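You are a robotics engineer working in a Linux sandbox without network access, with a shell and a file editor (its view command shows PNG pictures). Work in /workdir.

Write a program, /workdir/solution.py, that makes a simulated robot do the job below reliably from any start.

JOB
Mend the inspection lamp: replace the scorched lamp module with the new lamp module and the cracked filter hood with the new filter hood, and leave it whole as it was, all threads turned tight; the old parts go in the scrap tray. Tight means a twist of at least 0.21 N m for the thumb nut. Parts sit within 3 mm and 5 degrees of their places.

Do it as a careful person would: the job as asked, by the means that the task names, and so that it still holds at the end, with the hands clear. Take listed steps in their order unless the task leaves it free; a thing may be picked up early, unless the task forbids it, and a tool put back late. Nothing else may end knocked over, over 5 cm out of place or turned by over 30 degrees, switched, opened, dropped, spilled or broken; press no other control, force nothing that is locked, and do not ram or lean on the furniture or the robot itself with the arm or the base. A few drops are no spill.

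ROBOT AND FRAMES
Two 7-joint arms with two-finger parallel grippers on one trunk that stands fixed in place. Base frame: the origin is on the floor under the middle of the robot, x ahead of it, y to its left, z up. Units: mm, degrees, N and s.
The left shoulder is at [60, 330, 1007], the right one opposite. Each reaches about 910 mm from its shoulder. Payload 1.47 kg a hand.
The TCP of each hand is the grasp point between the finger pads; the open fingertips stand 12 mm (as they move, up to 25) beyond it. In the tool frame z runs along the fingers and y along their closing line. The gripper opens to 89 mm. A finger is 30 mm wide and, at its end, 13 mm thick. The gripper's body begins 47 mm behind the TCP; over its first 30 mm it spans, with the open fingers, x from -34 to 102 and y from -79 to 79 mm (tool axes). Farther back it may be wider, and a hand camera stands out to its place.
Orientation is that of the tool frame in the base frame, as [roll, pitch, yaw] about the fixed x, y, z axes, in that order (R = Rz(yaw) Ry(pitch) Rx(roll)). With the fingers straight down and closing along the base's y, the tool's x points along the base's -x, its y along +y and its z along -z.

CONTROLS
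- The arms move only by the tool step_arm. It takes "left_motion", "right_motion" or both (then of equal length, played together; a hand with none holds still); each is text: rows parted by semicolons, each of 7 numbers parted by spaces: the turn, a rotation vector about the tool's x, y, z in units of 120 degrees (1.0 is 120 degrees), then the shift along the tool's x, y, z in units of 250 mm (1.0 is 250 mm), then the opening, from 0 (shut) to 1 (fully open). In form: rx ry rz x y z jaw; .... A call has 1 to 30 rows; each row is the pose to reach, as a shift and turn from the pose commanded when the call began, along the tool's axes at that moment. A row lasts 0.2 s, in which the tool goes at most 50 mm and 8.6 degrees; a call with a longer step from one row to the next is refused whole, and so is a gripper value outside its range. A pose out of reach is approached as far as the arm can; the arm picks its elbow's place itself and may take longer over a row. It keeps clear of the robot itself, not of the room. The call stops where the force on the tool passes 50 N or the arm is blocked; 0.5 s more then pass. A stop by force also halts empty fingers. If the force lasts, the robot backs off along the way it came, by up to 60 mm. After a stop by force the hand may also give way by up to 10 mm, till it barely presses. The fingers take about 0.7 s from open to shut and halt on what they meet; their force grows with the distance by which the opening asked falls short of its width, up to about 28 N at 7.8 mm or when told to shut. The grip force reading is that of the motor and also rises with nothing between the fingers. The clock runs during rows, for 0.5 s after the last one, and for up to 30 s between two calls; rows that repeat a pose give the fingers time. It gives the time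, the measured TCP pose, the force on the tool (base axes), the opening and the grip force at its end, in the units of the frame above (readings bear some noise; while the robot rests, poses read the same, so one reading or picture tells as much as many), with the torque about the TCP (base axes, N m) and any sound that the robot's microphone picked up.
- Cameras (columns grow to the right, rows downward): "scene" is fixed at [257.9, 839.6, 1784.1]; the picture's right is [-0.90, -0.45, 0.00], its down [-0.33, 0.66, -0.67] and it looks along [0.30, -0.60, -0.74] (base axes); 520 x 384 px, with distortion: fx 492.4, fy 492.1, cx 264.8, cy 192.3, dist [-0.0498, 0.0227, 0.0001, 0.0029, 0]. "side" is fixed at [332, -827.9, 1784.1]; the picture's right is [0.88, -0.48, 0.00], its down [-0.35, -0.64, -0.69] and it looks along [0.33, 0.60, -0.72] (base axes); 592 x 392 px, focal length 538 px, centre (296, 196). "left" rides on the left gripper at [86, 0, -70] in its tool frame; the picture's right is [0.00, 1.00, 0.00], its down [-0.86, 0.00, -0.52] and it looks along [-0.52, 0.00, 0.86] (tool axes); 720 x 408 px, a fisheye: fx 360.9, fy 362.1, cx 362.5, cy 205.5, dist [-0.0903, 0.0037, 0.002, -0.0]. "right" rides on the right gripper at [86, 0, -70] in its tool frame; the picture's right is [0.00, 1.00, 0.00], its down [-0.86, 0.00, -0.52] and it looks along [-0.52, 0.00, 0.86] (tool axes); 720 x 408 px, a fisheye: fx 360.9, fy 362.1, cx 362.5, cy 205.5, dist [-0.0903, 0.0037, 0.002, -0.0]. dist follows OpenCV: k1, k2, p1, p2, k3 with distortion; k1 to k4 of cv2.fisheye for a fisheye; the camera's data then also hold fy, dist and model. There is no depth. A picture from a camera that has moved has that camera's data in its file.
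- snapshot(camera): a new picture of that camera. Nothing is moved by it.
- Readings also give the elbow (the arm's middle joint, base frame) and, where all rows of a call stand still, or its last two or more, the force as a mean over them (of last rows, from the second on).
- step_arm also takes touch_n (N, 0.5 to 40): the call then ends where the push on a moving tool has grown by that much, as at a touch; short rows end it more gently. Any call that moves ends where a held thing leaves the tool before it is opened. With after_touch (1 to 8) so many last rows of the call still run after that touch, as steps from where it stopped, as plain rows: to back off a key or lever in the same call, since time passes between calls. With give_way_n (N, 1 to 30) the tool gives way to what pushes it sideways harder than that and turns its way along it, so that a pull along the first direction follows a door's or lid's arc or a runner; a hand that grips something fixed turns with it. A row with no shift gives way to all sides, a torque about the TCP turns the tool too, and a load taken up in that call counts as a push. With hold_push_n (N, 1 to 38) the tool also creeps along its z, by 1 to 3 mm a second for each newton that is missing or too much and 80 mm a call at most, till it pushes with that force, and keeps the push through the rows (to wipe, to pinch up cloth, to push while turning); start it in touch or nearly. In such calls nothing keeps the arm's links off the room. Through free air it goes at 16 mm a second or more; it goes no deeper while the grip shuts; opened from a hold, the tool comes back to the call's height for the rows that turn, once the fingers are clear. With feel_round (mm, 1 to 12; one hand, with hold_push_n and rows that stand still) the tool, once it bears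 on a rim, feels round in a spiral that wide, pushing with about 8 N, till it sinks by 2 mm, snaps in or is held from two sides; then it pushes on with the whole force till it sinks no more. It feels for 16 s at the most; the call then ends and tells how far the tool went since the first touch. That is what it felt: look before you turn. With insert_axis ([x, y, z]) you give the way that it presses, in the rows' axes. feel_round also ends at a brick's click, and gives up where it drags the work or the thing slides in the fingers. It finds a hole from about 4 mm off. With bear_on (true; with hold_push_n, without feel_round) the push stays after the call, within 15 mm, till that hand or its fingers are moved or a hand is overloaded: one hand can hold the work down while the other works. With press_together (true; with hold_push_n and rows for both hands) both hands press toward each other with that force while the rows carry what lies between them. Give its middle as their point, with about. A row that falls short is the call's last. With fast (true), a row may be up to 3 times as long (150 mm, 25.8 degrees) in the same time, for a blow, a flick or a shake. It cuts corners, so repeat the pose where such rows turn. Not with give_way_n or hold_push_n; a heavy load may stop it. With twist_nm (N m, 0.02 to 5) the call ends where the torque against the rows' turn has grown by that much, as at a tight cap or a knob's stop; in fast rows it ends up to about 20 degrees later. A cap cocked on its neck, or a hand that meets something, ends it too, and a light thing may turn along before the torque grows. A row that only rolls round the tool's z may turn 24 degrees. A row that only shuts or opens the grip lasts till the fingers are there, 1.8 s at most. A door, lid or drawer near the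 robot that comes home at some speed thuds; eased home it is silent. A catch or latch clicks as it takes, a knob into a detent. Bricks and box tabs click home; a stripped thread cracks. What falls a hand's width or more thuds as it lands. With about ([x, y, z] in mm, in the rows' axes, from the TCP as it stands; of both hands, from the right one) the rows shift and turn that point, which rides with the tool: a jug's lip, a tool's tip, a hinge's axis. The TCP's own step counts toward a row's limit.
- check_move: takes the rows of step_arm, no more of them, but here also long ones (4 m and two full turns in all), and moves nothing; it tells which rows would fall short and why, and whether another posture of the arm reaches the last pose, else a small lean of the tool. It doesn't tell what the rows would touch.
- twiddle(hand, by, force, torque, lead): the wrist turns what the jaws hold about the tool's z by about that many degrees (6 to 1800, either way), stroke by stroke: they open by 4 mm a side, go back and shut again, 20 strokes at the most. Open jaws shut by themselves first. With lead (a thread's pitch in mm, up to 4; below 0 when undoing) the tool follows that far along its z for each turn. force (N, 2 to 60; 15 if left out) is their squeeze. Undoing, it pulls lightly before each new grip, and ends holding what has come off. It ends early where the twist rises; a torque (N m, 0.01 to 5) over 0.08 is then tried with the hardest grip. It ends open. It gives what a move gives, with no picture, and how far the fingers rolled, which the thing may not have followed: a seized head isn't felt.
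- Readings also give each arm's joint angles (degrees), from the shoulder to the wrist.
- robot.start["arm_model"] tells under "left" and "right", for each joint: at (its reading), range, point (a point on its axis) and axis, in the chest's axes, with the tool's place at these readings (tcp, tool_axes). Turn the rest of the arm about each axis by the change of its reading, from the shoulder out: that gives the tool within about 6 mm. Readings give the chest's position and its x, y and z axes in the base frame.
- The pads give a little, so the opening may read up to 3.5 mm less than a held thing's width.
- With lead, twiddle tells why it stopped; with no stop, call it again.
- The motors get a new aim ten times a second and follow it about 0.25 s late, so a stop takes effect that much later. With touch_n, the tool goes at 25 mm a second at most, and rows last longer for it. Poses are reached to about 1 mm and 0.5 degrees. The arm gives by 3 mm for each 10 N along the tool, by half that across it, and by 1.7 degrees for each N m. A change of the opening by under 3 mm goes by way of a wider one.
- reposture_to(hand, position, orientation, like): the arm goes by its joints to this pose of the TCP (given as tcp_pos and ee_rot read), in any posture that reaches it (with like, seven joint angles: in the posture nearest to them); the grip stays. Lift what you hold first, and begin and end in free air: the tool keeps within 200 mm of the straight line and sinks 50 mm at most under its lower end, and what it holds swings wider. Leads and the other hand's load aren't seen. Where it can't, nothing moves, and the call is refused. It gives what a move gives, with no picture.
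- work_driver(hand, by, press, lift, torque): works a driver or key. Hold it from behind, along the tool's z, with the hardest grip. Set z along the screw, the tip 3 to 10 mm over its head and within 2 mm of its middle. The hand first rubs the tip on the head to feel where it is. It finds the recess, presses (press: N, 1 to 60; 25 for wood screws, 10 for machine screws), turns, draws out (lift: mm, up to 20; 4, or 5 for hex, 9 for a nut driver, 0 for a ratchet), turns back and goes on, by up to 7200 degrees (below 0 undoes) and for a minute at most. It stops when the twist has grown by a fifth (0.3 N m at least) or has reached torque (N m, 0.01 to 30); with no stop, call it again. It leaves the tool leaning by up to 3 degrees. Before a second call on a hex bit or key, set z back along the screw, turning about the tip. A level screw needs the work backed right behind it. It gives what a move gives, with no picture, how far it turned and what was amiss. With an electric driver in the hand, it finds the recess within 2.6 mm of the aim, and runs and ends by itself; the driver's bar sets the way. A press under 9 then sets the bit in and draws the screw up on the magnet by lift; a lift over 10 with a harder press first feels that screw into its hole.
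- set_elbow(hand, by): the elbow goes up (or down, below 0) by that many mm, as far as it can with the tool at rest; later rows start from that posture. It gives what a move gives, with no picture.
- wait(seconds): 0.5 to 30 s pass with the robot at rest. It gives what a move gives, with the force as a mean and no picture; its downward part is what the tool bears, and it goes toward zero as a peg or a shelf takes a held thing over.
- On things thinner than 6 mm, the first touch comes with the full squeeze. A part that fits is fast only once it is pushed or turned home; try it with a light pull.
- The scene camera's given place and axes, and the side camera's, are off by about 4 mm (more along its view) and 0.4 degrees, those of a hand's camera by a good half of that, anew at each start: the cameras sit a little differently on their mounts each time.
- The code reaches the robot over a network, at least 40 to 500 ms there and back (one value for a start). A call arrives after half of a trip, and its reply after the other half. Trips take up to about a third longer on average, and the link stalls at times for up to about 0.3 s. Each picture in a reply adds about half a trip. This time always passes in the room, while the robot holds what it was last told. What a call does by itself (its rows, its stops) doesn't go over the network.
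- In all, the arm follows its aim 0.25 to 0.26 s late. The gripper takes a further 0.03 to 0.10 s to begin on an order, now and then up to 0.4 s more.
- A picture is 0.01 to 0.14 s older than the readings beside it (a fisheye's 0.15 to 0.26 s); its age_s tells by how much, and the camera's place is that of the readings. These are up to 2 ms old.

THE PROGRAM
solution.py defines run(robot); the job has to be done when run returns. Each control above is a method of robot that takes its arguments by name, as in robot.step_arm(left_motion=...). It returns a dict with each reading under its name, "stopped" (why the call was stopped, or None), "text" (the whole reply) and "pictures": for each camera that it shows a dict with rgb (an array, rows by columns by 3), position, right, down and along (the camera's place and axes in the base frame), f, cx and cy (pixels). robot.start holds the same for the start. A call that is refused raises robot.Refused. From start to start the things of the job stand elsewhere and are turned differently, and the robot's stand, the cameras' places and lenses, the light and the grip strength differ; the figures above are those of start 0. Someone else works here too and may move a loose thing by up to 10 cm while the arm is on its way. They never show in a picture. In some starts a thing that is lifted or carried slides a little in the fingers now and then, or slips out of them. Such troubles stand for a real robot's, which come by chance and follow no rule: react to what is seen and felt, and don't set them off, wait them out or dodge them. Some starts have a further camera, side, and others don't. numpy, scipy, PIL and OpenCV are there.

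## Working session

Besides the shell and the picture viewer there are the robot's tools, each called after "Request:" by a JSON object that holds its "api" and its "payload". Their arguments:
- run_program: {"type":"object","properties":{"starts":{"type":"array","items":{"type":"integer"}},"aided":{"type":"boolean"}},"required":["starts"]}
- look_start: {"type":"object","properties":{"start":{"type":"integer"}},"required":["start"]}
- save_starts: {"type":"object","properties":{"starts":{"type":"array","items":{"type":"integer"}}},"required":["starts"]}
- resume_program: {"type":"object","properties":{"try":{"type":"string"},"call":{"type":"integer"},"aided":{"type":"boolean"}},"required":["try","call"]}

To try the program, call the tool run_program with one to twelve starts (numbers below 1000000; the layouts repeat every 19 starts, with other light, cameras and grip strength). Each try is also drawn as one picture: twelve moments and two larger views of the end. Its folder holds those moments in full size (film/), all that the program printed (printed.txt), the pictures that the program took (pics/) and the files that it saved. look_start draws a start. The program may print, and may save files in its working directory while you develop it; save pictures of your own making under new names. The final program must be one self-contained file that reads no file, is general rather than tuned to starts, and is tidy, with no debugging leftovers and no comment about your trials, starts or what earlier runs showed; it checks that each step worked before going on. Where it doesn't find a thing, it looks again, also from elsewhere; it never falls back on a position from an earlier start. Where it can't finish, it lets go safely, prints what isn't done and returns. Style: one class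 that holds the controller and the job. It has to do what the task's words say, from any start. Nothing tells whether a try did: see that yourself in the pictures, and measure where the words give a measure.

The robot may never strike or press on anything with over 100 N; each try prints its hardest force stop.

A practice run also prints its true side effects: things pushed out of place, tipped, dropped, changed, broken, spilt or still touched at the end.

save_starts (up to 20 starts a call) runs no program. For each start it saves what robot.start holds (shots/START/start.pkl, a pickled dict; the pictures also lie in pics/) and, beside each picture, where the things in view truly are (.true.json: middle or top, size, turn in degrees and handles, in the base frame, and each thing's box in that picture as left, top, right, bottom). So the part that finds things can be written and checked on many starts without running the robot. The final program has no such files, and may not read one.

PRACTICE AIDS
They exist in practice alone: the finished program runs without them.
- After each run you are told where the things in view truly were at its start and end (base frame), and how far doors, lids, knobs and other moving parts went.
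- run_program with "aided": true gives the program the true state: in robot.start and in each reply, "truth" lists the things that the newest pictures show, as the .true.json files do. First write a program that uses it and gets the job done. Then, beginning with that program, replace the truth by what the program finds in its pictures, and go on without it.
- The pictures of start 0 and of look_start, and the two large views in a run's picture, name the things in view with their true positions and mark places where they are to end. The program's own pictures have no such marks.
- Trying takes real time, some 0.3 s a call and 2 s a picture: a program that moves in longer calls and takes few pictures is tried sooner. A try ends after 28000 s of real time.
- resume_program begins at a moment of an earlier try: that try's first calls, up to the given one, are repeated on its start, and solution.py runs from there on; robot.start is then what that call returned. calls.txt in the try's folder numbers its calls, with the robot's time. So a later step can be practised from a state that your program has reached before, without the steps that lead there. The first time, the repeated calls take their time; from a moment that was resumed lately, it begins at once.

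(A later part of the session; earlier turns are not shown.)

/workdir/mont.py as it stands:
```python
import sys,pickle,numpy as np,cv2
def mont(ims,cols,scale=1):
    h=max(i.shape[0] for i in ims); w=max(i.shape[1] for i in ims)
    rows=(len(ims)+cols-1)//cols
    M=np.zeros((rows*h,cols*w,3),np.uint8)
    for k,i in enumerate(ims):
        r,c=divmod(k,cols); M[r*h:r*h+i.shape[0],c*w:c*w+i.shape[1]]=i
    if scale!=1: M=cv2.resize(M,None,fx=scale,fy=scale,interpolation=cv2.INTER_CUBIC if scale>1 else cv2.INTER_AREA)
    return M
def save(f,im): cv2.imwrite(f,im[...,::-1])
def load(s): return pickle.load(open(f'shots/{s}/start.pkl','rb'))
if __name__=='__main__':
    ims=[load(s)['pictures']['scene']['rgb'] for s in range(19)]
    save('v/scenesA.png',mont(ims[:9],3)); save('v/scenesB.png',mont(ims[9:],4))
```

View /workdir/v/scenesA.png

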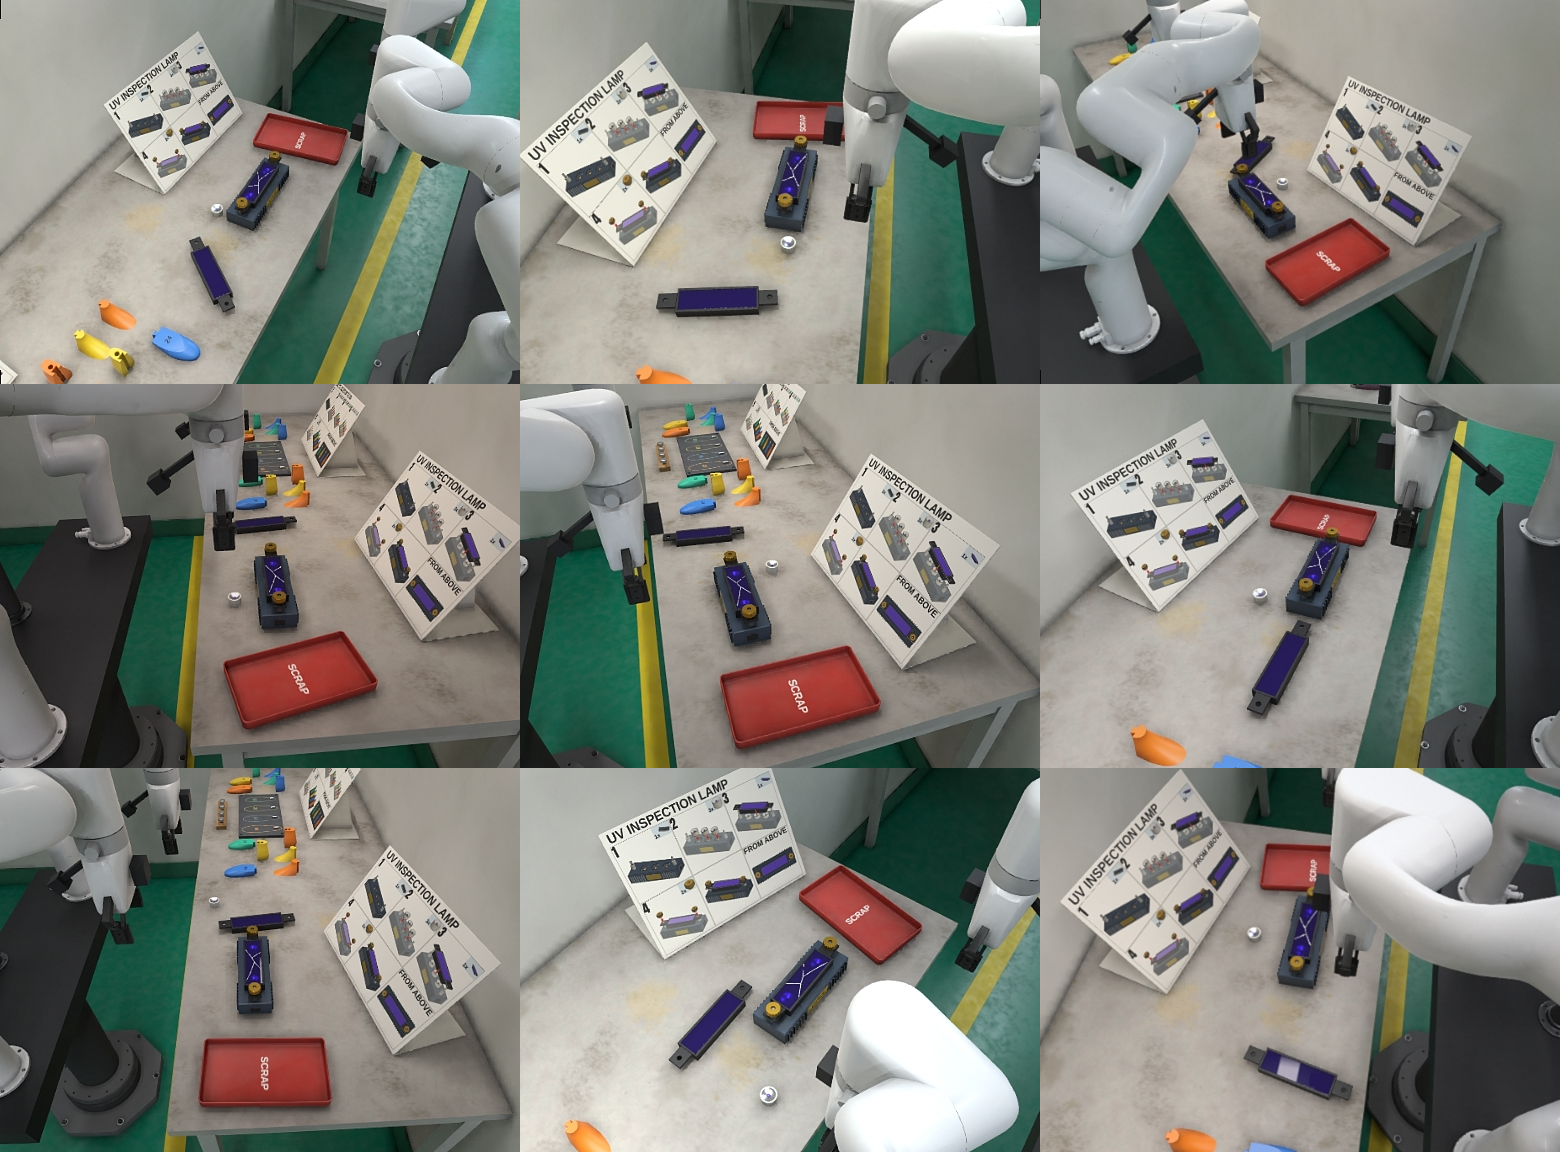

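View /workdir/v/scenesB.png

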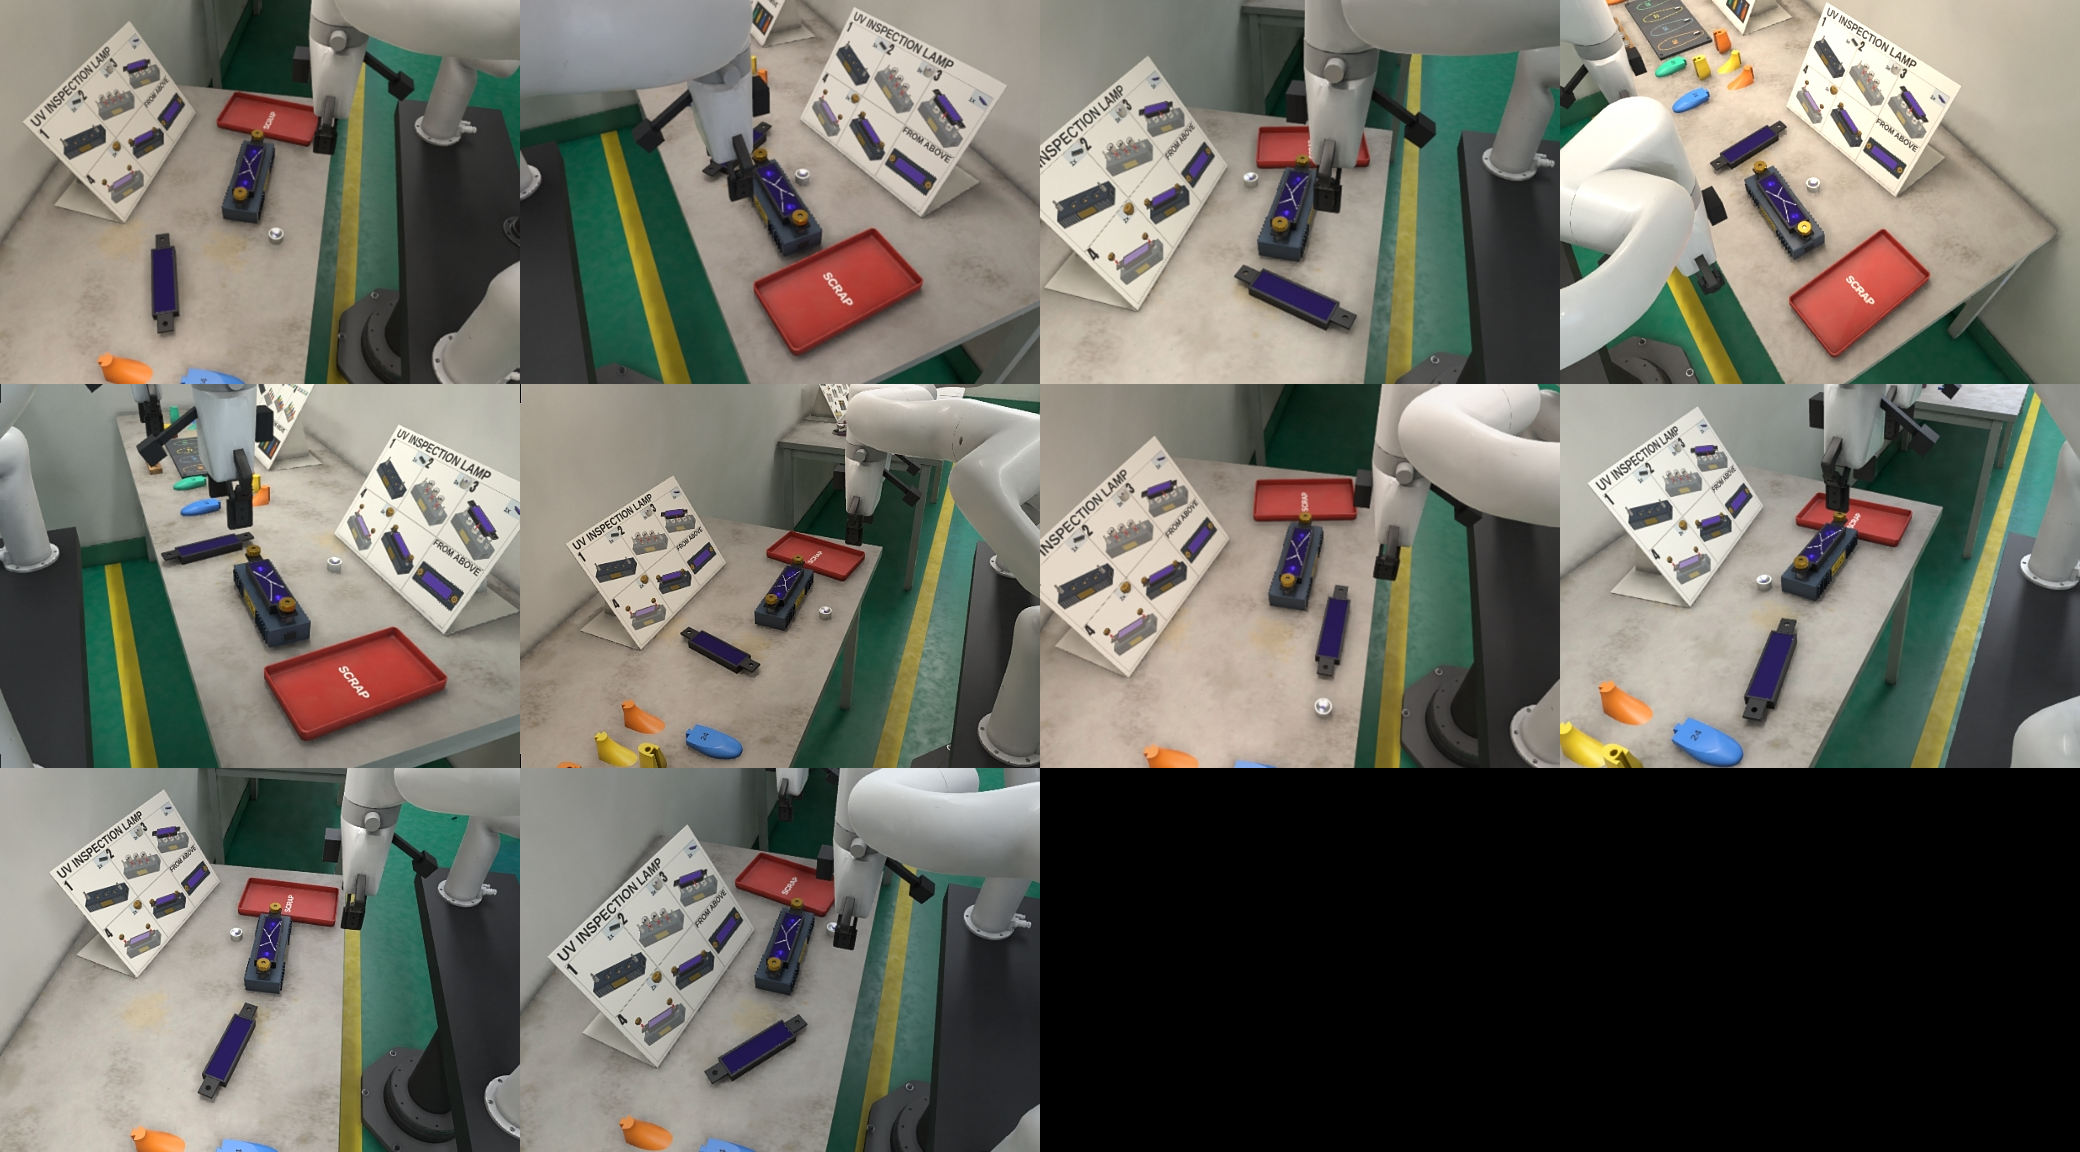

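```bash
cd /workdir; cat > base.py <<'E'
import numpy as np, cv2, os, pickle
from scipy.spatial.transform import Rotation as Rot

def down(yaw=0.0, lean=0.0):
    """fingers down; yaw 0: closing along base y, camera on the robot's side"""
    R=np.array([[-1,0,0],[0,1,0],[0,0,-1.]])
    return Rot.from_euler('z',yaw,degrees=True).as_matrix()@R@Rot.from_euler('y',lean,degrees=True).as_matrix()

class B:
    def __init__(s,robot):
        s.r=robot; s.last=robot.start
        s.jaw={h:min(1,max(0,s.last[h+'_width']/89)) for h in('left','right')}
        s.n=0
    def pose(s,h):
        return np.array(s.last[h+'_tcp_pos'],float),Rot.from_euler('xyz',s.last[h+'_ee_rot'],degrees=True).as_matrix()
    def call(s,name,**k):
        out=getattr(s.r,name)(**k)
        if 'left_tcp_pos' in out or 'right_tcp_pos' in out: s.last={**s.last,**out}
        return out
    def show(s,h,tag=''):
        L=s.last
        print(tag,'t',L['time'],L[h+'_tcp_pos'],L[h+'_ee_rot'],'F',L[h+'_wrist_force'],'M',L[h+'_moment'],'w',L[h+'_width'],'g',L[h+'_grasp_force'],'stop',L['stopped'],flush=True)
    def rows(s,h,p,R,jaw,step=40,turn=8):
        p0,R0=s.pose(h)
        d=R0.T@(np.array(p)-p0); w=Rot.from_matrix(R0.T@R).as_rotvec(degrees=True)
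        n=max(1,int(np.ceil(max(np.linalg.norm(d)/step,np.linalg.norm(w)/turn))))
        m=min(n,30)
        return [[*(w*i/n/120),*(d*i/n/250),jaw] for i in range(1,m+1)],m==n
    def send(s,h,rows,**k):
        return s.call('step_arm',**{h+'_motion':';'.join(' '.join(f'{x:.5f}' for x in r) for r in rows)},**k)
    def go(s,h,p,R=None,jaw=None,step=40,turn=8,**k):
        if R is None: R=s.pose(h)[1]
        if jaw is not None: s.jaw[h]=jaw
        while True:
            rows,done=s.rows(h,p,R,s.jaw[h],step,turn)
            out=s.send(h,rows,**k)
            if done or out['stopped']: return out
    def rel(s,h,d=(0,0,0),w=(0,0,0),n=1,jaw=None,**k):
        if jaw is not None: s.jaw[h]=jaw
        d=np.array(d,float);w=np.array(w,float)
        return s.send(h,[[*(w*i/n/120),*(d*i/n/250),s.jaw[h]] for i in range(1,n+1)],**k)
    def snap(s,c):
        return s.call('snapshot',camera=c)['pictures'][c]
E
cat > solution.py <<'E'
import sys,os
print(os.getcwd(),os.listdir('.'))
sys.path.insert(0,'/workdir')
from base import *
def run(robot):
    b=B(robot)
    print([a for a in dir(robot) if not a.startswith('_')])
    o=b.go('right',[450,-330,1050]); print(o['text']); print(list(o['pictures']))
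    o=b.go('left',[680,15,900],down(0)); b.show('left'); b.snap('left')
    o=b.go('left',[680,113,860],down(0)); b.show('left'); b.snap('left')
    o=b.go('left',[758,116,860],down(0)); b.show('left'); b.snap('left')
    o=b.go('left',[758,116,785],down(0)); b.show('left'); b.snap('left')
    o=b.go('left',[700,116,950],down(0)); b.show('left'); 
    o=b.go('left',[670,299,850],down(-38)); b.show('left'); b.snap('left')
    o=b.go('left',[700,116,950],down(0)); b.show('left'); 
    o=b.go('left',[780,20,960],down(0,-20)); b.show('left'); o=b.call('snapshot',camera='left'); print(o['text'])
    o=b.go('left',[780,-100,960],down(0,-20)); b.show('left'); b.snap('left')
E
```

```text
(no output)
```

Request:
{"api": "run_program", "payload": {"starts": [0], "aided": true}}

```text
start 0: the program ran to its end; ended at 25 s after 17 calls; force stops 0; side effects: none; picture: runs/002_start0/film.png
truly, at the start (base frame, mm): filter hood middle [670.0, 299.0, 751.0], turned -38.0 degrees; lamp module middle [758.0, 116.0, 751.0], turned -51.0 degrees; thumb nut middle [680.0, 113.0, 819.0], turned -90.0 degrees; thumb nut middle [680.0, -83.0, 819.0], turned -90.0 degrees; cracked filter hood middle [680.0, 15.0, 799.0], turned -90.0 degrees; tray top [671.0, -258.0, 744.0], turned -83.0 degrees; scrap tray middle [671.0, -258.0, 752.0], turned -83.0 degrees; lamp housing middle [680.0, 15.0, 782.0], turned -90.0 degrees
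truly, at the end (base frame, mm): filter hood middle [670.0, 299.0, 751.0], turned -38.0 degrees; lamp module middle [758.0, 116.0, 751.0], turned -51.0 degrees; thumb nut middle [680.0, 113.0, 819.0], turned -90.0 degrees; thumb nut middle [680.0, -83.0, 819.0], turned -90.0 degrees; cracked filter hood middle [680.0, 15.0, 799.0], turned -90.0 degrees; tray top [671.0, -258.0, 744.0], turned -83.0 degrees; lamp housing middle [680.0, 15.0, 782.0], turned -90.0 degrees; lamp leaflet middle [1007.0, -91.0, 873.0], turned -94.0 degrees; scrap tray middle [671.0, -258.0, 752.0], turned -83.0 degrees
/workdir/runs/002_start0 ['.link', 'solution.py', 'printed.txt', 'pics']
['Refused', 'start']
time: 1.6
left_tcp_pos: [363.9, 144.8, 1102.2]
left_ee_rot: [-180.0, 0.0, -180.0]
left_wrist_force: [-0.9, 0.2, -0.2]
left_moment: [0.0, -0.02, -0.01]
left_width: 89.1
left_grasp_force: 0.0
left_joint angles: [60.8, -25.7, -22.4, 117.3, -9.5, 86.7, -138.9]
left_elbow: [36.8, 414.1, 1291.5]
right_tcp_pos: [448.4, -328.5, 1050.0]
right_ee_rot: [179.9, 0.1, -179.9]
right_wrist_force: [0.3, 0.1, 0.5]
right_moment: [-0.03, -0.01, -0.03]
right_width: 88.8
right_grasp_force: 0.0
right_joint angles: [73.5, -38.2, -54.8, 119.5, -30.3, 85.5, -152.1]
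right_elbow: [57.5, -492.1, 1256.7]
right joints allow a turn about the tool's z of: [350.0, -60.0]
chest position: [-0.0, -0.0, 1007.0]
chest axes: [[1.0, -0.0001, 0.0], [0.0001, 1.0, 0.0], [0.0, 0.0, 1.0]]
[]
 t 5.2 [679.3, 13.6, 901.9] [-180.0, 0.0, -179.9] F [0.4, 0.2, 0.2] M [0.0, 0.03, 0.0] w 89.1 g 0.1 stop None
 t 7.9 [679.9, 114.6, 859.6] [-180.0, 0.0, -180.0] F [-0.1, -0.3, -0.5] M [-0.01, 0.01, 0.02] w 89.1 g 0.0 stop None
 t 10.4 [743.9, 115.2, 859.1] [-180.0, 0.0, -180.0] F [0.1, 0.2, -0.8] M [-0.01, -0.01, 0.01] w 89.1 g 0.1 stop None
 t 12.6 [753.6, 116.3, 784.4] [-179.8, 0.3, -179.9] F [-0.8, 0.5, -0.3] M [0.01, -0.03, -0.01] w 89.1 g 0.0 stop None
 t 15.6 [703.0, 117.4, 948.4] [-180.0, -0.2, 179.8] F [-0.3, -0.4, 0.1] M [0.01, 0.01, -0.01] w 89.1 g 0.0 stop None
 t 17.7 [673.7, 286.0, 857.5] [179.9, -0.1, 144.6] F [0.1, 0.2, -0.8] M [0.06, -0.02, 0.0] w 89.1 g 0.1 stop None
 t 20.4 [698.8, 115.8, 950.3] [-180.0, -0.3, 180.0] F [-0.5, 0.0, 0.6] M [-0.02, 0.01, 0.02] w 89.1 g 0.1 stop None
 t 22.8 [765.3, 36.5, 959.4] [-180.0, 17.0, -179.9] F [-0.5, -0.4, 0.3] M [0.0, 0.03, 0.02] w 89.1 g 0.0 stop None
taken
 t 24.3 [764.6, 34.6, 959.1] [-180.0, 17.1, -179.8] F [-0.3, -0.6, -0.6] M [-0.02, 0.01, -0.01] w 89.1 g 0.0 stop None
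```

```bash
cd /workdir; ls -la runs/002_start0 runs/002_start0/*/; cat runs/002_start0/calls.txt | cut -c1-250; cat runs/002_start0/pics/*left.json
```

```text
runs/002_start0:
total 1080
drwxr-xr-x 4 agent agent    4096 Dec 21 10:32 .
drwxr-xr-x 3 agent agent    4096 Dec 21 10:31 ..
-rw-r--r-- 1 agent agent     309 Jan  1  1970 calls.txt
drwxr-xr-x 2 agent agent    4096 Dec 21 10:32 film
-rw-r--r-- 1 agent agent 1076975 Jan  1  1970 film.png
drwxr-xr-x 2 agent agent    4096 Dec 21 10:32 pics
-rw-r--r-- 1 agent agent    1900 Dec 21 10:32 printed.txt
-rw-r--r-- 1 agent agent     947 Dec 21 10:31 solution.py

runs/002_start0/film/:
total 2944
drwxr-xr-x 2 agent agent   4096 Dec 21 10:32 .
drwxr-xr-x 4 agent agent   4096 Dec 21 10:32 ..
-rw-r--r-- 1 agent agent 260518 Jan  1  1970 00_0s.png
-rw-r--r-- 1 agent agent 260518 Jan  1  1970 01_0s.png
-rw-r--r-- 1 agent agent 244743 Jan  1  1970 02_5s.png
-rw-r--r-- 1 agent agent 244743 Jan  1  1970 03_5s.png
-rw-r--r-- 1 agent agent 240512 Jan  1  1970 04_11s.png
-rw-r--r-- 1 agent agent 240512 Jan  1  1970 05_11s.png
-rw-r--r-- 1 agent agent 241080 Jan  1  1970 06_16s.png
-rw-r--r-- 1 agent agent 241080 Jan  1  1970 07_16s.png
-rw-r--r-- 1 agent agent 243228 Jan  1  1970 08_23s.png
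-rw-r--r-- 1 agent agent 243228 Jan  1  1970 09_23s.png
-rw-r--r-- 1 agent agent 262886 Jan  1  1970 10_25s.png
-rw-r--r-- 1 agent agent 262886 Jan  1  1970 11_25s.png

runs/002_start0/pics/:
total 3844
drwxr-xr-x 2 agent agent   4096 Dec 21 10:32 .
drwxr-xr-x 4 agent agent   4096 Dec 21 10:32 ..
-rw-r--r-- 1 agent agent    267 Jan  1  1970 000_left.json
-rw-r--r-- 1 agent agent 376576 Jan  1  1970 000_left.png
-rw-r--r-- 1 agent agent    268 Jan  1  1970 000_right.json
-rw-r--r-- 1 agent agent 367615 Jan  1  1970 000_right.png
-rw-r--r-- 1 agent agent    273 Jan  1  1970 000_scene.json
-rw-r--r-- 1 agent agent 282798 Jan  1  1970 000_scene.png
-rw-r--r-- 1 agent agent    195 Jan  1  1970 000_side.json
-rw-r--r-- 1 agent agent 326033 Jan  1  1970 000_side.png
-rw-r--r-- 1 agent agent    265 Jan  1  1970 004_left.json
-rw-r--r-- 1 agent agent 362254 Jan  1  1970 004_left.png
-rw-r--r-- 1 agent agent    265 Jan  1  1970 006_left.json
-rw-r--r-- 1 agent agent 358250 Jan  1  1970 006_left.png
-rw-r--r-- 1 agent agent    264 Jan  1  1970 009_left.json
-rw-r--r-- 1 agent agent 368039 Jan  1  1970 009_left.png
-rw-r--r-- 1 agent agent    264 Jan  1  1970 011_left.json
-rw-r--r-- 1 agent agent 349779 Jan  1  1970 011_left.png
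-rw-r--r-- 1 agent agent    267 Jan  1  1970 015_left.json
-rw-r--r-- 1 agent agent 348917 Jan  1  1970 015_left.png
-rw-r--r-- 1 agent agent    259 Jan  1  1970 019_left.json
-rw-r--r-- 1 agent agent 361876 Jan  1  1970 019_left.png
-rw-r--r-- 1 agent agent    267 Jan  1  1970 021_left.json
-rw-r--r-- 1 agent agent 360342 Jan  1  1970 021_left.png
1 1.6 s step_arm
2 5.2 s step_arm
3 5.5 s snapshot
4 7.9 s step_arm
5 8.1 s snapshot
6 10.4 s step_arm
7 10.7 s snapshot
8 12.6 s step_arm
9 12.8 s snapshot
10 15.6 s step_arm
11 17.7 s step_arm
12 17.9 s snapshot
13 20.4 s step_arm
14 22.8 s step_arm
15 23.1 s snapshot
16 24.3 s step_arm
17 24.6 s snapshot
{"position": [277.8, 145.0, 1171.8], "right": [0.0005, 1.0, -0.0014], "down": [0.8556, 0.0003, 0.5175], "along": [0.5175, -0.0015, -0.8556], "f": 360.9, "cx": 362.5, "cy": 205.5, "fy": 362.1, "dist": [-0.0903, 0.0037, 0.002, -0.0], "model": "fisheye", "age_s": 0.219}{"position": [593.0, 13.6, 971.8], "right": [0.0005, 1.0, -0.0013], "down": [0.8556, 0.0002, 0.5176], "along": [0.5176, -0.0013, -0.8556], "f": 360.9, "cx": 362.5, "cy": 205.5, "fy": 362.1, "dist": [-0.0903, 0.0037, 0.002, -0.0], "model": "fisheye", "age_s": 0.229}{"position": [594.0, 114.5, 929.6], "right": [0.0006, 1.0, -0.0015], "down": [0.8558, 0.0002, 0.5173], "along": [0.5173, -0.0016, -0.8558], "f": 360.9, "cx": 362.5, "cy": 205.5, "fy": 362.1, "dist": [-0.0903, 0.0037, 0.002, -0.0], "model": "fisheye", "age_s": 0.22}{"position": [657.8, 115.0, 928.8], "right": [0.0003, 1.0, -0.001], "down": [0.8558, 0.0002, 0.5174], "along": [0.5174, -0.001, -0.8558], "f": 360.9, "cx": 362.5, "cy": 205.5, "fy": 362.1, "dist": [-0.0903, 0.0037, 0.002, -0.0], "model": "fisheye", "age_s": 0.228}{"position": [667.0, 116.6, 853.5], "right": [-0.0003, 1.0, -0.005], "down": [0.8529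, 0.0028, 0.5221], "along": [0.5222, -0.004, -0.8529], "f": 360.9, "cx": 362.5, "cy": 205.5, "fy": 362.1, "dist": [-0.0903, 0.0037, 0.002, -0.0], "model": "fisheye", "age_s": 0.22}{"position": [603.6, 335.4, 927.0], "right": [0.5811, 0.8138, 0.0019], "down": [0.6965, -0.4986, 0.516], "along": [0.421, -0.2985, -0.8565], "f": 360.9, "cx": 362.5, "cy": 205.5, "fy": 362.1, "dist": [-0.0903, 0.0037, 0.002, -0.0], "model": "fisheye", "age_s": 0.216}{"position": [662.4, 36.4, 1001.1], "right": [-0.0009, 1.0, -0.0011], "down": [0.667, 0.0014, 0.745], "along": [0.745, 0.0, -0.667], "f": 360.9, "cx": 362.5, "cy": 205.5, "fy": 362.1, "dist": [-0.0903, 0.0037, 0.002, -0.0], "model": "fisheye", "age_s": 0.218}{"position": [661.3, 33.4, 1000.9], "right": [-0.0003, 1.0, -0.0016], "down": [0.6663, 0.0013, 0.7457], "along": [0.7457, -0.0009, -0.6663], "f": 360.9, "cx": 362.5, "cy": 205.5, "fy": 362.1, "dist": [-0.0903, 0.0037, 0.002, -0.0], "model": "fisheye", "age_s": 0.217}
```

View /workdir/runs/002_start0/film.png

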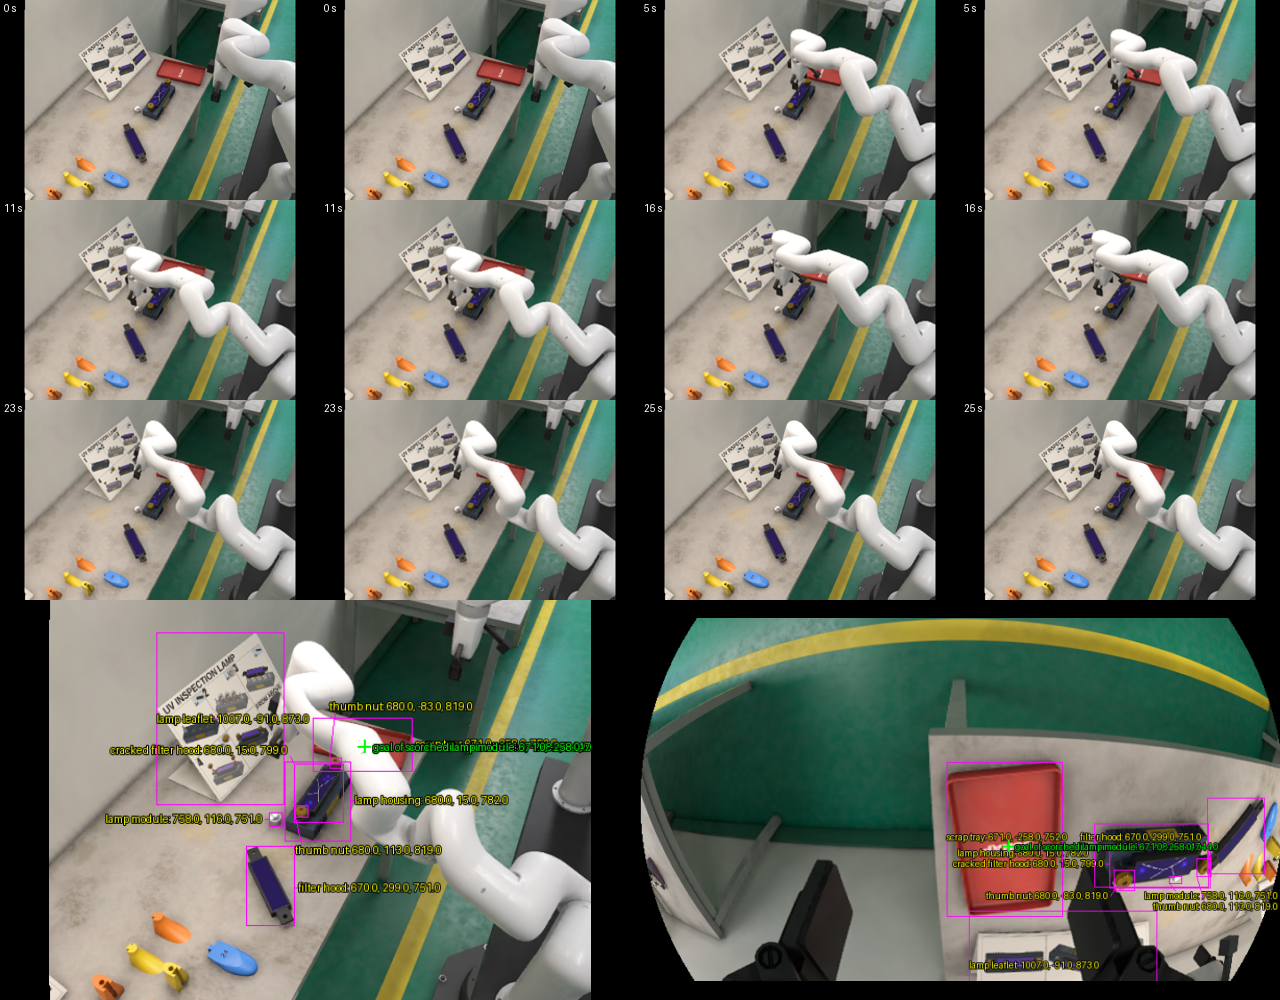

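```bash
cd /workdir; cat > vw.py <<'E'
import sys,glob,cv2,numpy as np
from mont import mont
# usage: vw.py run out cols scale ids...
run,out,cols,scale=sys.argv[1:5]
d=glob.glob(f'runs/{run}*')[0]
ims=[]
for i in sys.argv[5:]:
    crop=None
    if ':' in i: i,c=i.split(':'); crop=list(map(int,c.split(',')))
    for f in sorted(glob.glob(f'{d}/pics/{i}*.png')):
        im=cv2.imread(f)
        if crop: im=im[crop[1]:crop[3],crop[0]:crop[2]]
        im=cv2.resize(im,None,fx=float(scale),fy=float(scale),interpolation=cv2.INTER_CUBIC)
        cv2.putText(im,f.split('/')[-1][:-4],(5,15),0,0.5,(0,255,255),1)
        ims.append(im)
cv2.imwrite(f'v/{out}.png',mont(ims,int(cols)))
E
python3 vw.py 002 a 2 1.4 004 006 009 011 015 019
```

```text
(no output)
```

View /workdir/v/a.png

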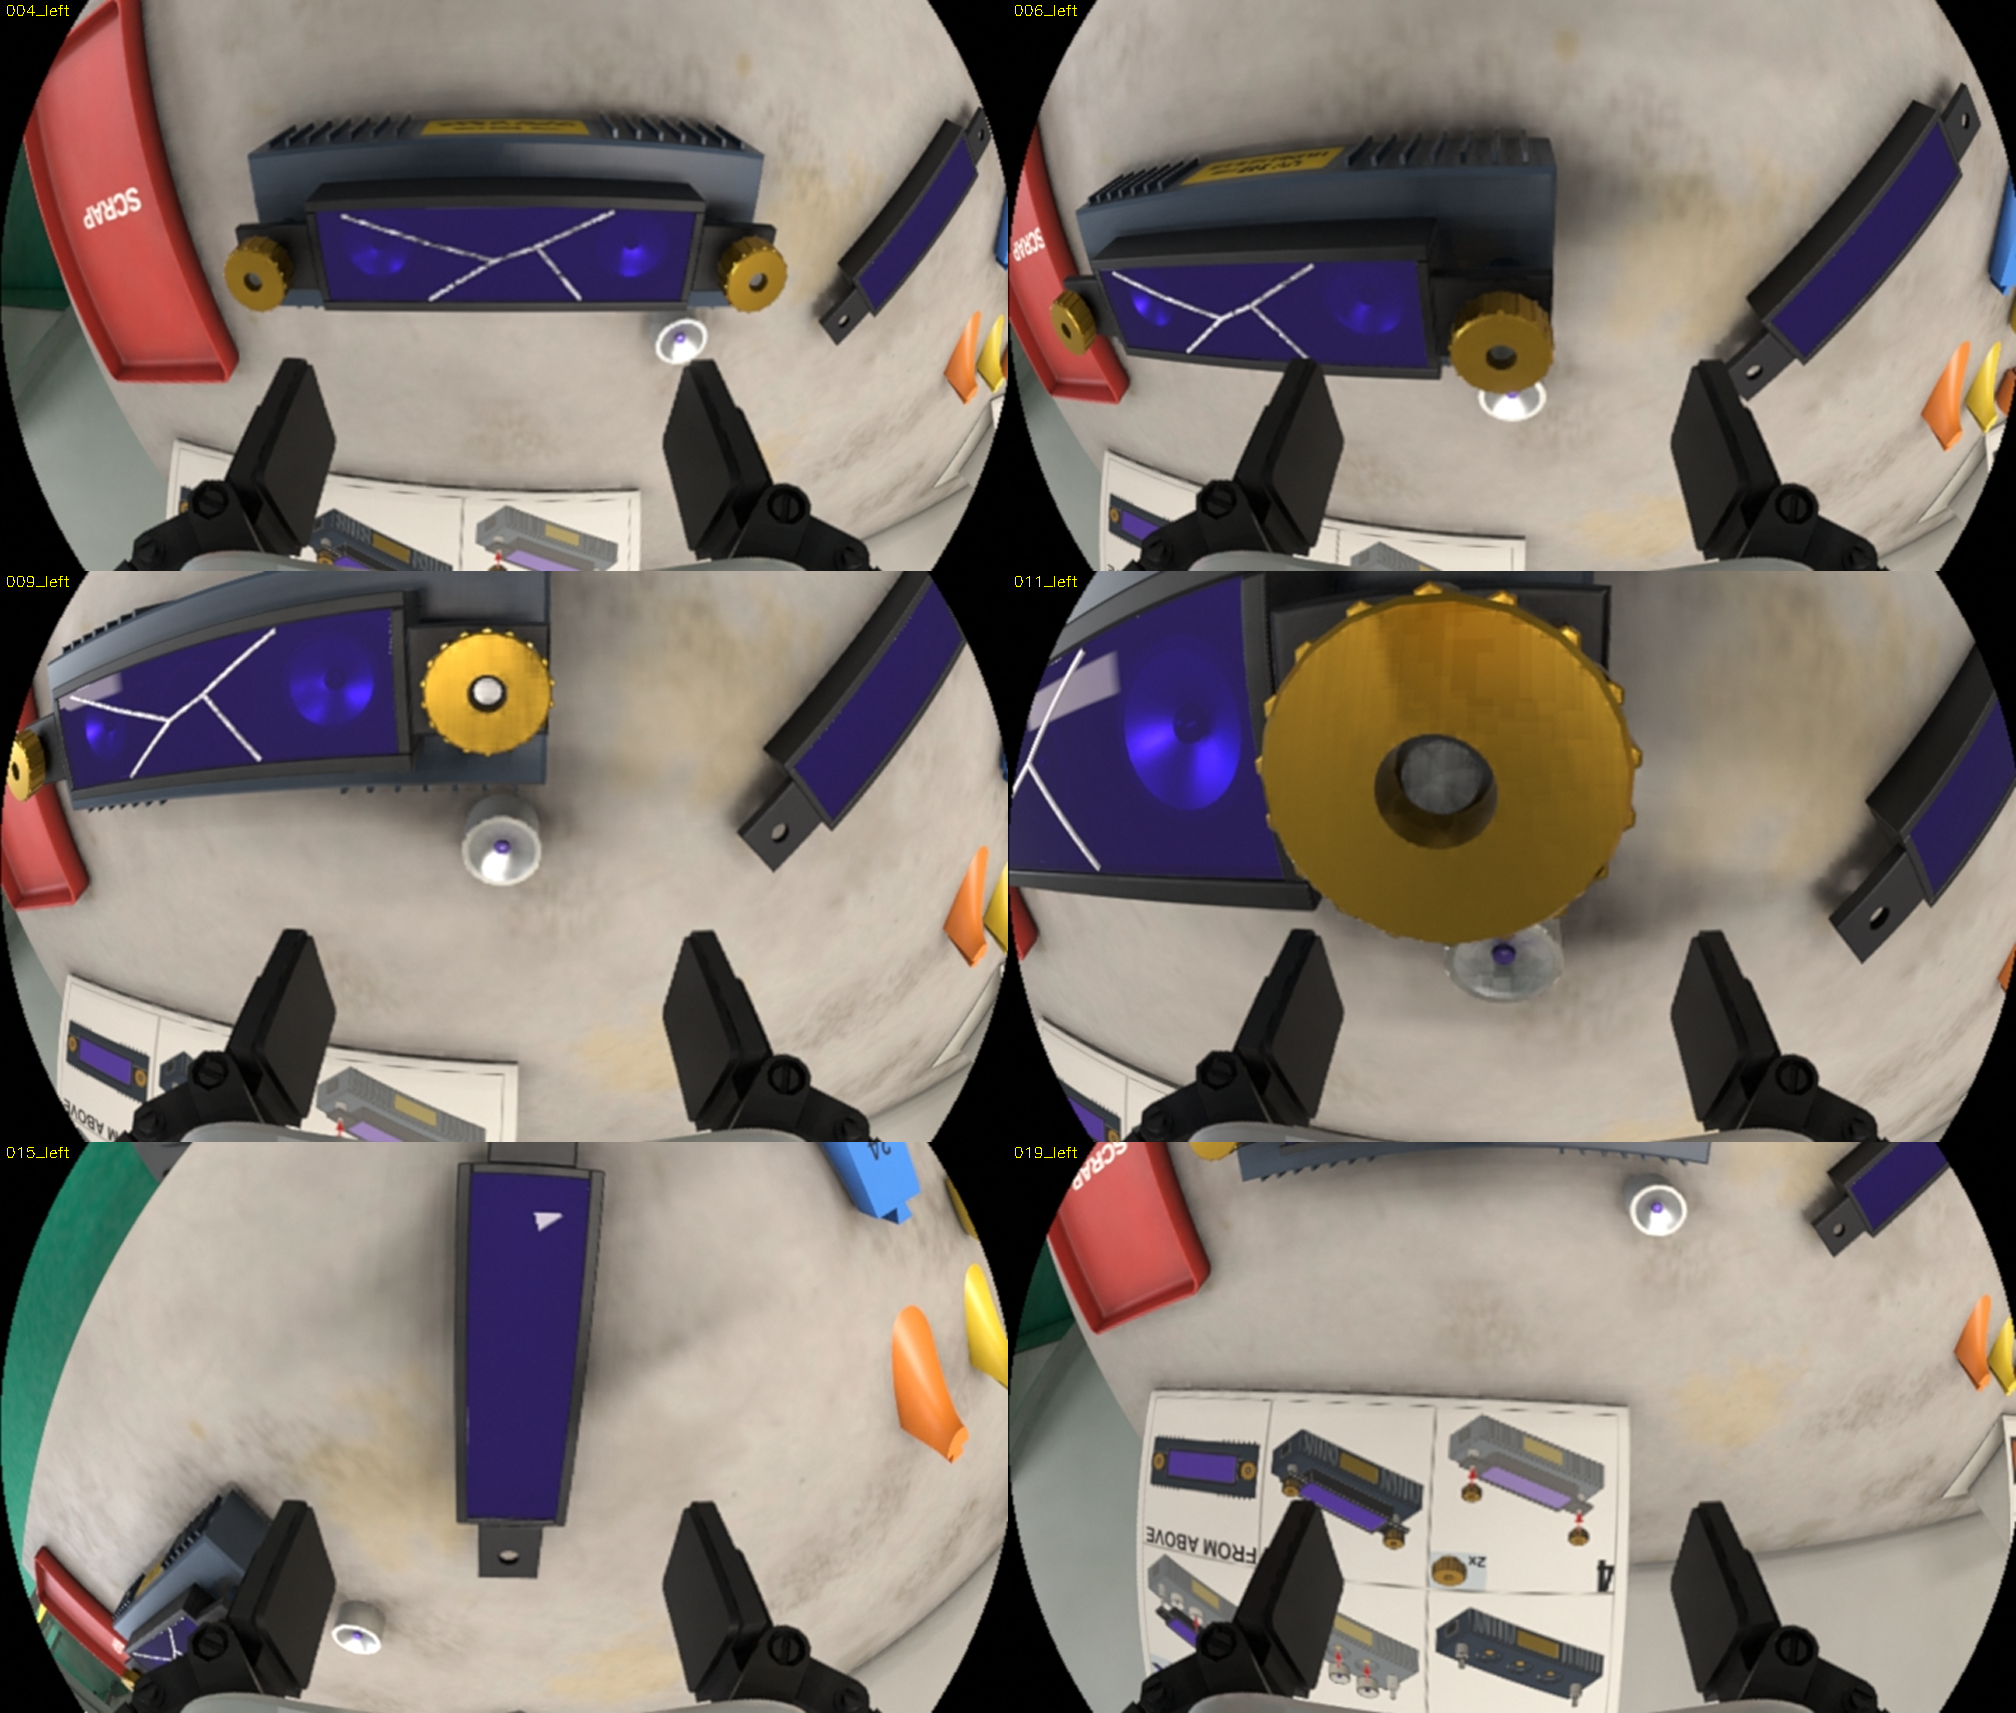

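```bash
cd /workdir; python3 - <<'E'
s=open('base.py').read()
s=s.replace("""        return out
    def show""","""        s.n+=1
        std=('time','left_','right_','chest','taken')
        extra=[l for l in out['text'].split('\\n') if not l.startswith(std) and 'joints allow' not in l]
        if extra: print('   #',s.n,name,extra,flush=True)
        return out
    def show""")
s=s.replace("print(tag,'t'","print(s.n,tag,'t'")
open('base.py','w').write(s)
E
cat > solution.py <<'E'
import sys,os
sys.path.insert(0,'/workdir')
from base import *
def run(robot):
    b=B(robot); h='left'
    b.go('right',[400,-380,1050])
    b.go(h,[560,120,960],down(-10,-35)); b.show(h); b.snap(h)
    b.go(h,[600,60,1010],down(-10,-45)); b.show(h); b.snap(h)
    b.go(h,[450,330,900],down(0)); b.show(h)
    for j in (1,0.75,0.6,0.45,0.33,0.0):
        b.go(h,[450,330,775],down(0),jaw=j); b.rel(h,n=3); b.show(h,'pre'); 
        o=b.rel(h,(0,0,30),n=15,touch_n=2); b.show(h,f'touch {j}')
        b.rel(h,(0,0,-15))
    b.snap(h)
    b.go(h,[450,330,900],down(0),jaw=0.55); b.show(h)
    b.go(h,[530,13,900],down(0)); b.show(h)
    b.go(h,[530,13,870],down(0)); b.show(h);b.snap(h)
    o=b.call('check_move',left_motion='0 0 0 -1 0 0 1');print(o)
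E
```

```text
(no output)
```

Request:
{"api": "run_program", "payload": {"starts": [18], "aided": true}}

```text
start 18: the program ran to its end; ended at 47 s after 36 calls; force stops 0; side effects: none; picture: runs/003_start18/film.png
truly, at the start (base frame, mm): filter hood middle [517.0, 180.0, 751.0], turned -129.0 degrees; lamp module middle [437.0, -188.0, 751.0], turned 71.0 degrees; thumb nut middle [530.0, 13.0, 819.0], turned -90.0 degrees; thumb nut middle [530.0, -183.0, 819.0], turned -90.0 degrees; cracked filter hood middle [530.0, -85.0, 799.0], turned -90.0 degrees; tray top [585.0, -332.0, 744.0], turned -102.0 degrees; scrap tray middle [585.0, -332.0, 752.0], turned -102.0 degrees; lamp housing middle [530.0, -85.0, 782.0], turned -90.0 degrees; lamp leaflet middle [757.0, 46.0, 873.0], turned -99.0 degrees
truly, at the end (base frame, mm): filter hood middle [517.0, 180.0, 751.0], turned -129.0 degrees; lamp module middle [437.0, -188.0, 751.0], turned 71.0 degrees; thumb nut middle [530.0, 13.0, 819.0], turned -90.0 degrees; thumb nut middle [530.0, -183.0, 819.0], turned -90.0 degrees; cracked filter hood middle [530.0, -85.0, 799.0], turned -90.0 degrees; tray top [585.0, -332.0, 744.0], turned -102.0 degrees; lamp housing middle [530.0, -85.0, 782.0], turned -90.0 degrees; lamp leaflet middle [757.0, 46.0, 873.0], turned -99.0 degrees; scrap tray middle [585.0, -332.0, 752.0], turned -102.0 degrees; blue last forepart middle [497.0, 396.0, 751.0], turned 180.0 degrees; orange instep block middle [655.0, 395.0, 763.0], turned -180.0 degrees
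along as the tool got
32  t 42.8 [451.9, 329.7, 899.8] [179.9, 0.1, -179.8] F [0.5, 0.2, -0.3] M [-0.03, -0.03, 0.02] w 49.4 g 0.0 stop None
33  t 45.3 [528.2, 12.7, 898.5] [179.7, -0.2, 179.9] F [0.1, -0.3, 0.5] M [0.01, 0.02, 0.02] w 49.4 g 0.1 stop None
34  t 46.3 [529.5, 13.6, 870.9] [-179.8, 0.2, 179.9] F [0.1, 0.5, -0.5] M [-0.03, 0.03, -0.02] w 49.4 g 0.1 stop None
   # 36 check_move ['left hand would fall short: row 1 (row 1: joint 1 at its end (1 is at the shoulder); short by 119.0 mm and 0.0 degrees; no clear posture reaches the last pose from here)']
{'stopped': None, 'text': 'left hand would fall short: row 1 (row 1: joint 1 at its end (1 is at the shoulder); short by 119.0 mm and 0.0 degrees; no clear posture reaches the last pose from here)', 'left hand would fall short': 'row 1 (row 1: joint 1 at its end (1 is at the shoulder); short by 119.0 mm and 0.0 degrees; no clear posture reaches the last pose from here)', 'truth': [{'name': 'filter hood', 'centre': [517.0, 180.0, 751.0], 'size': [226.0, 50.0, 22.0], 'yaw': -129.0, 'tilt': 0, 'foot_top_z': [740.0, 762.0]}, {'name': 'lamp module', 'centre': [437.0, -188.0, 751.0], 'size': [31.0, 31.0, 22.0], 'yaw': 71.0, 'tilt': 0, 'foot_top_z': [740.0, 762.0]}, {'name': 'thumb nut', 'centre': [530.0, 13.0, 819.0], 'size': [28.0, 28.0, 18.0], 'yaw': -90.0, 'tilt': 0, 'foot_top_z': [810.0, 828.0]}, {'name': 'thumb nut', 'centre': [530.0, -183.0, 819.0], 'size': [28.0, 28.0, 18.0], 'yaw': -90.0, 'tilt': 0, 'foot_top_z': [810.0, 828.0]}, {'name': 'cracked filter hood', 'centre': [530.0, -85.0, 799.0], 'size': [226.0, 50.0, 22.0], 'yaw': -90.0, 'tilt': 0, 'foot_top_z': [788.0, 810.0]}, {'name': 'tray', 'top': [585.0, -332.0, 744.0], 'size': [144.0, 264.0], 'yaw': -102.0}, {'name': 'lamp housing', 'centre': [530.0, -85.0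, 782.0], 'size': [230.0, 80.0, 85.0], 'yaw': -90.0, 'tilt': 0, 'foot_top_z': [740.0, 825.0]}, {'name': 'lamp leaflet', 'centre': [757.0, 46.0, 873.0], 'size': [420.0, 193.0, 265.0], 'yaw': -99.0, 'tilt': 0, 'foot_top_z': [740.0, 1005.0]}, {'name': 'scrap tray', 'centre': [585.0, -332.0, 752.0], 'size': [150.0, 270.0, 25.0], 'yaw': -102.0, 'tilt': 0, 'foot_top_z': [740.0, 765.0]}, {'name': 'blue last forepart', 'centre': [497.0, 396.0, 751.0], 'size': [114.0, 53.0, 22.0], 'yaw': 180.0, 'tilt': 0, 'foot_top_z': [740.0, 762.0]}, {'name': 'orange instep block', 'centre': [655.0, 395.0, 763.0], 'size': [86.0, 46.0, 46.0], 'yaw': -180.0, 'tilt': 0, 'foot_top_z': [740.0, 786.0]}], 'pictures': {}}
```

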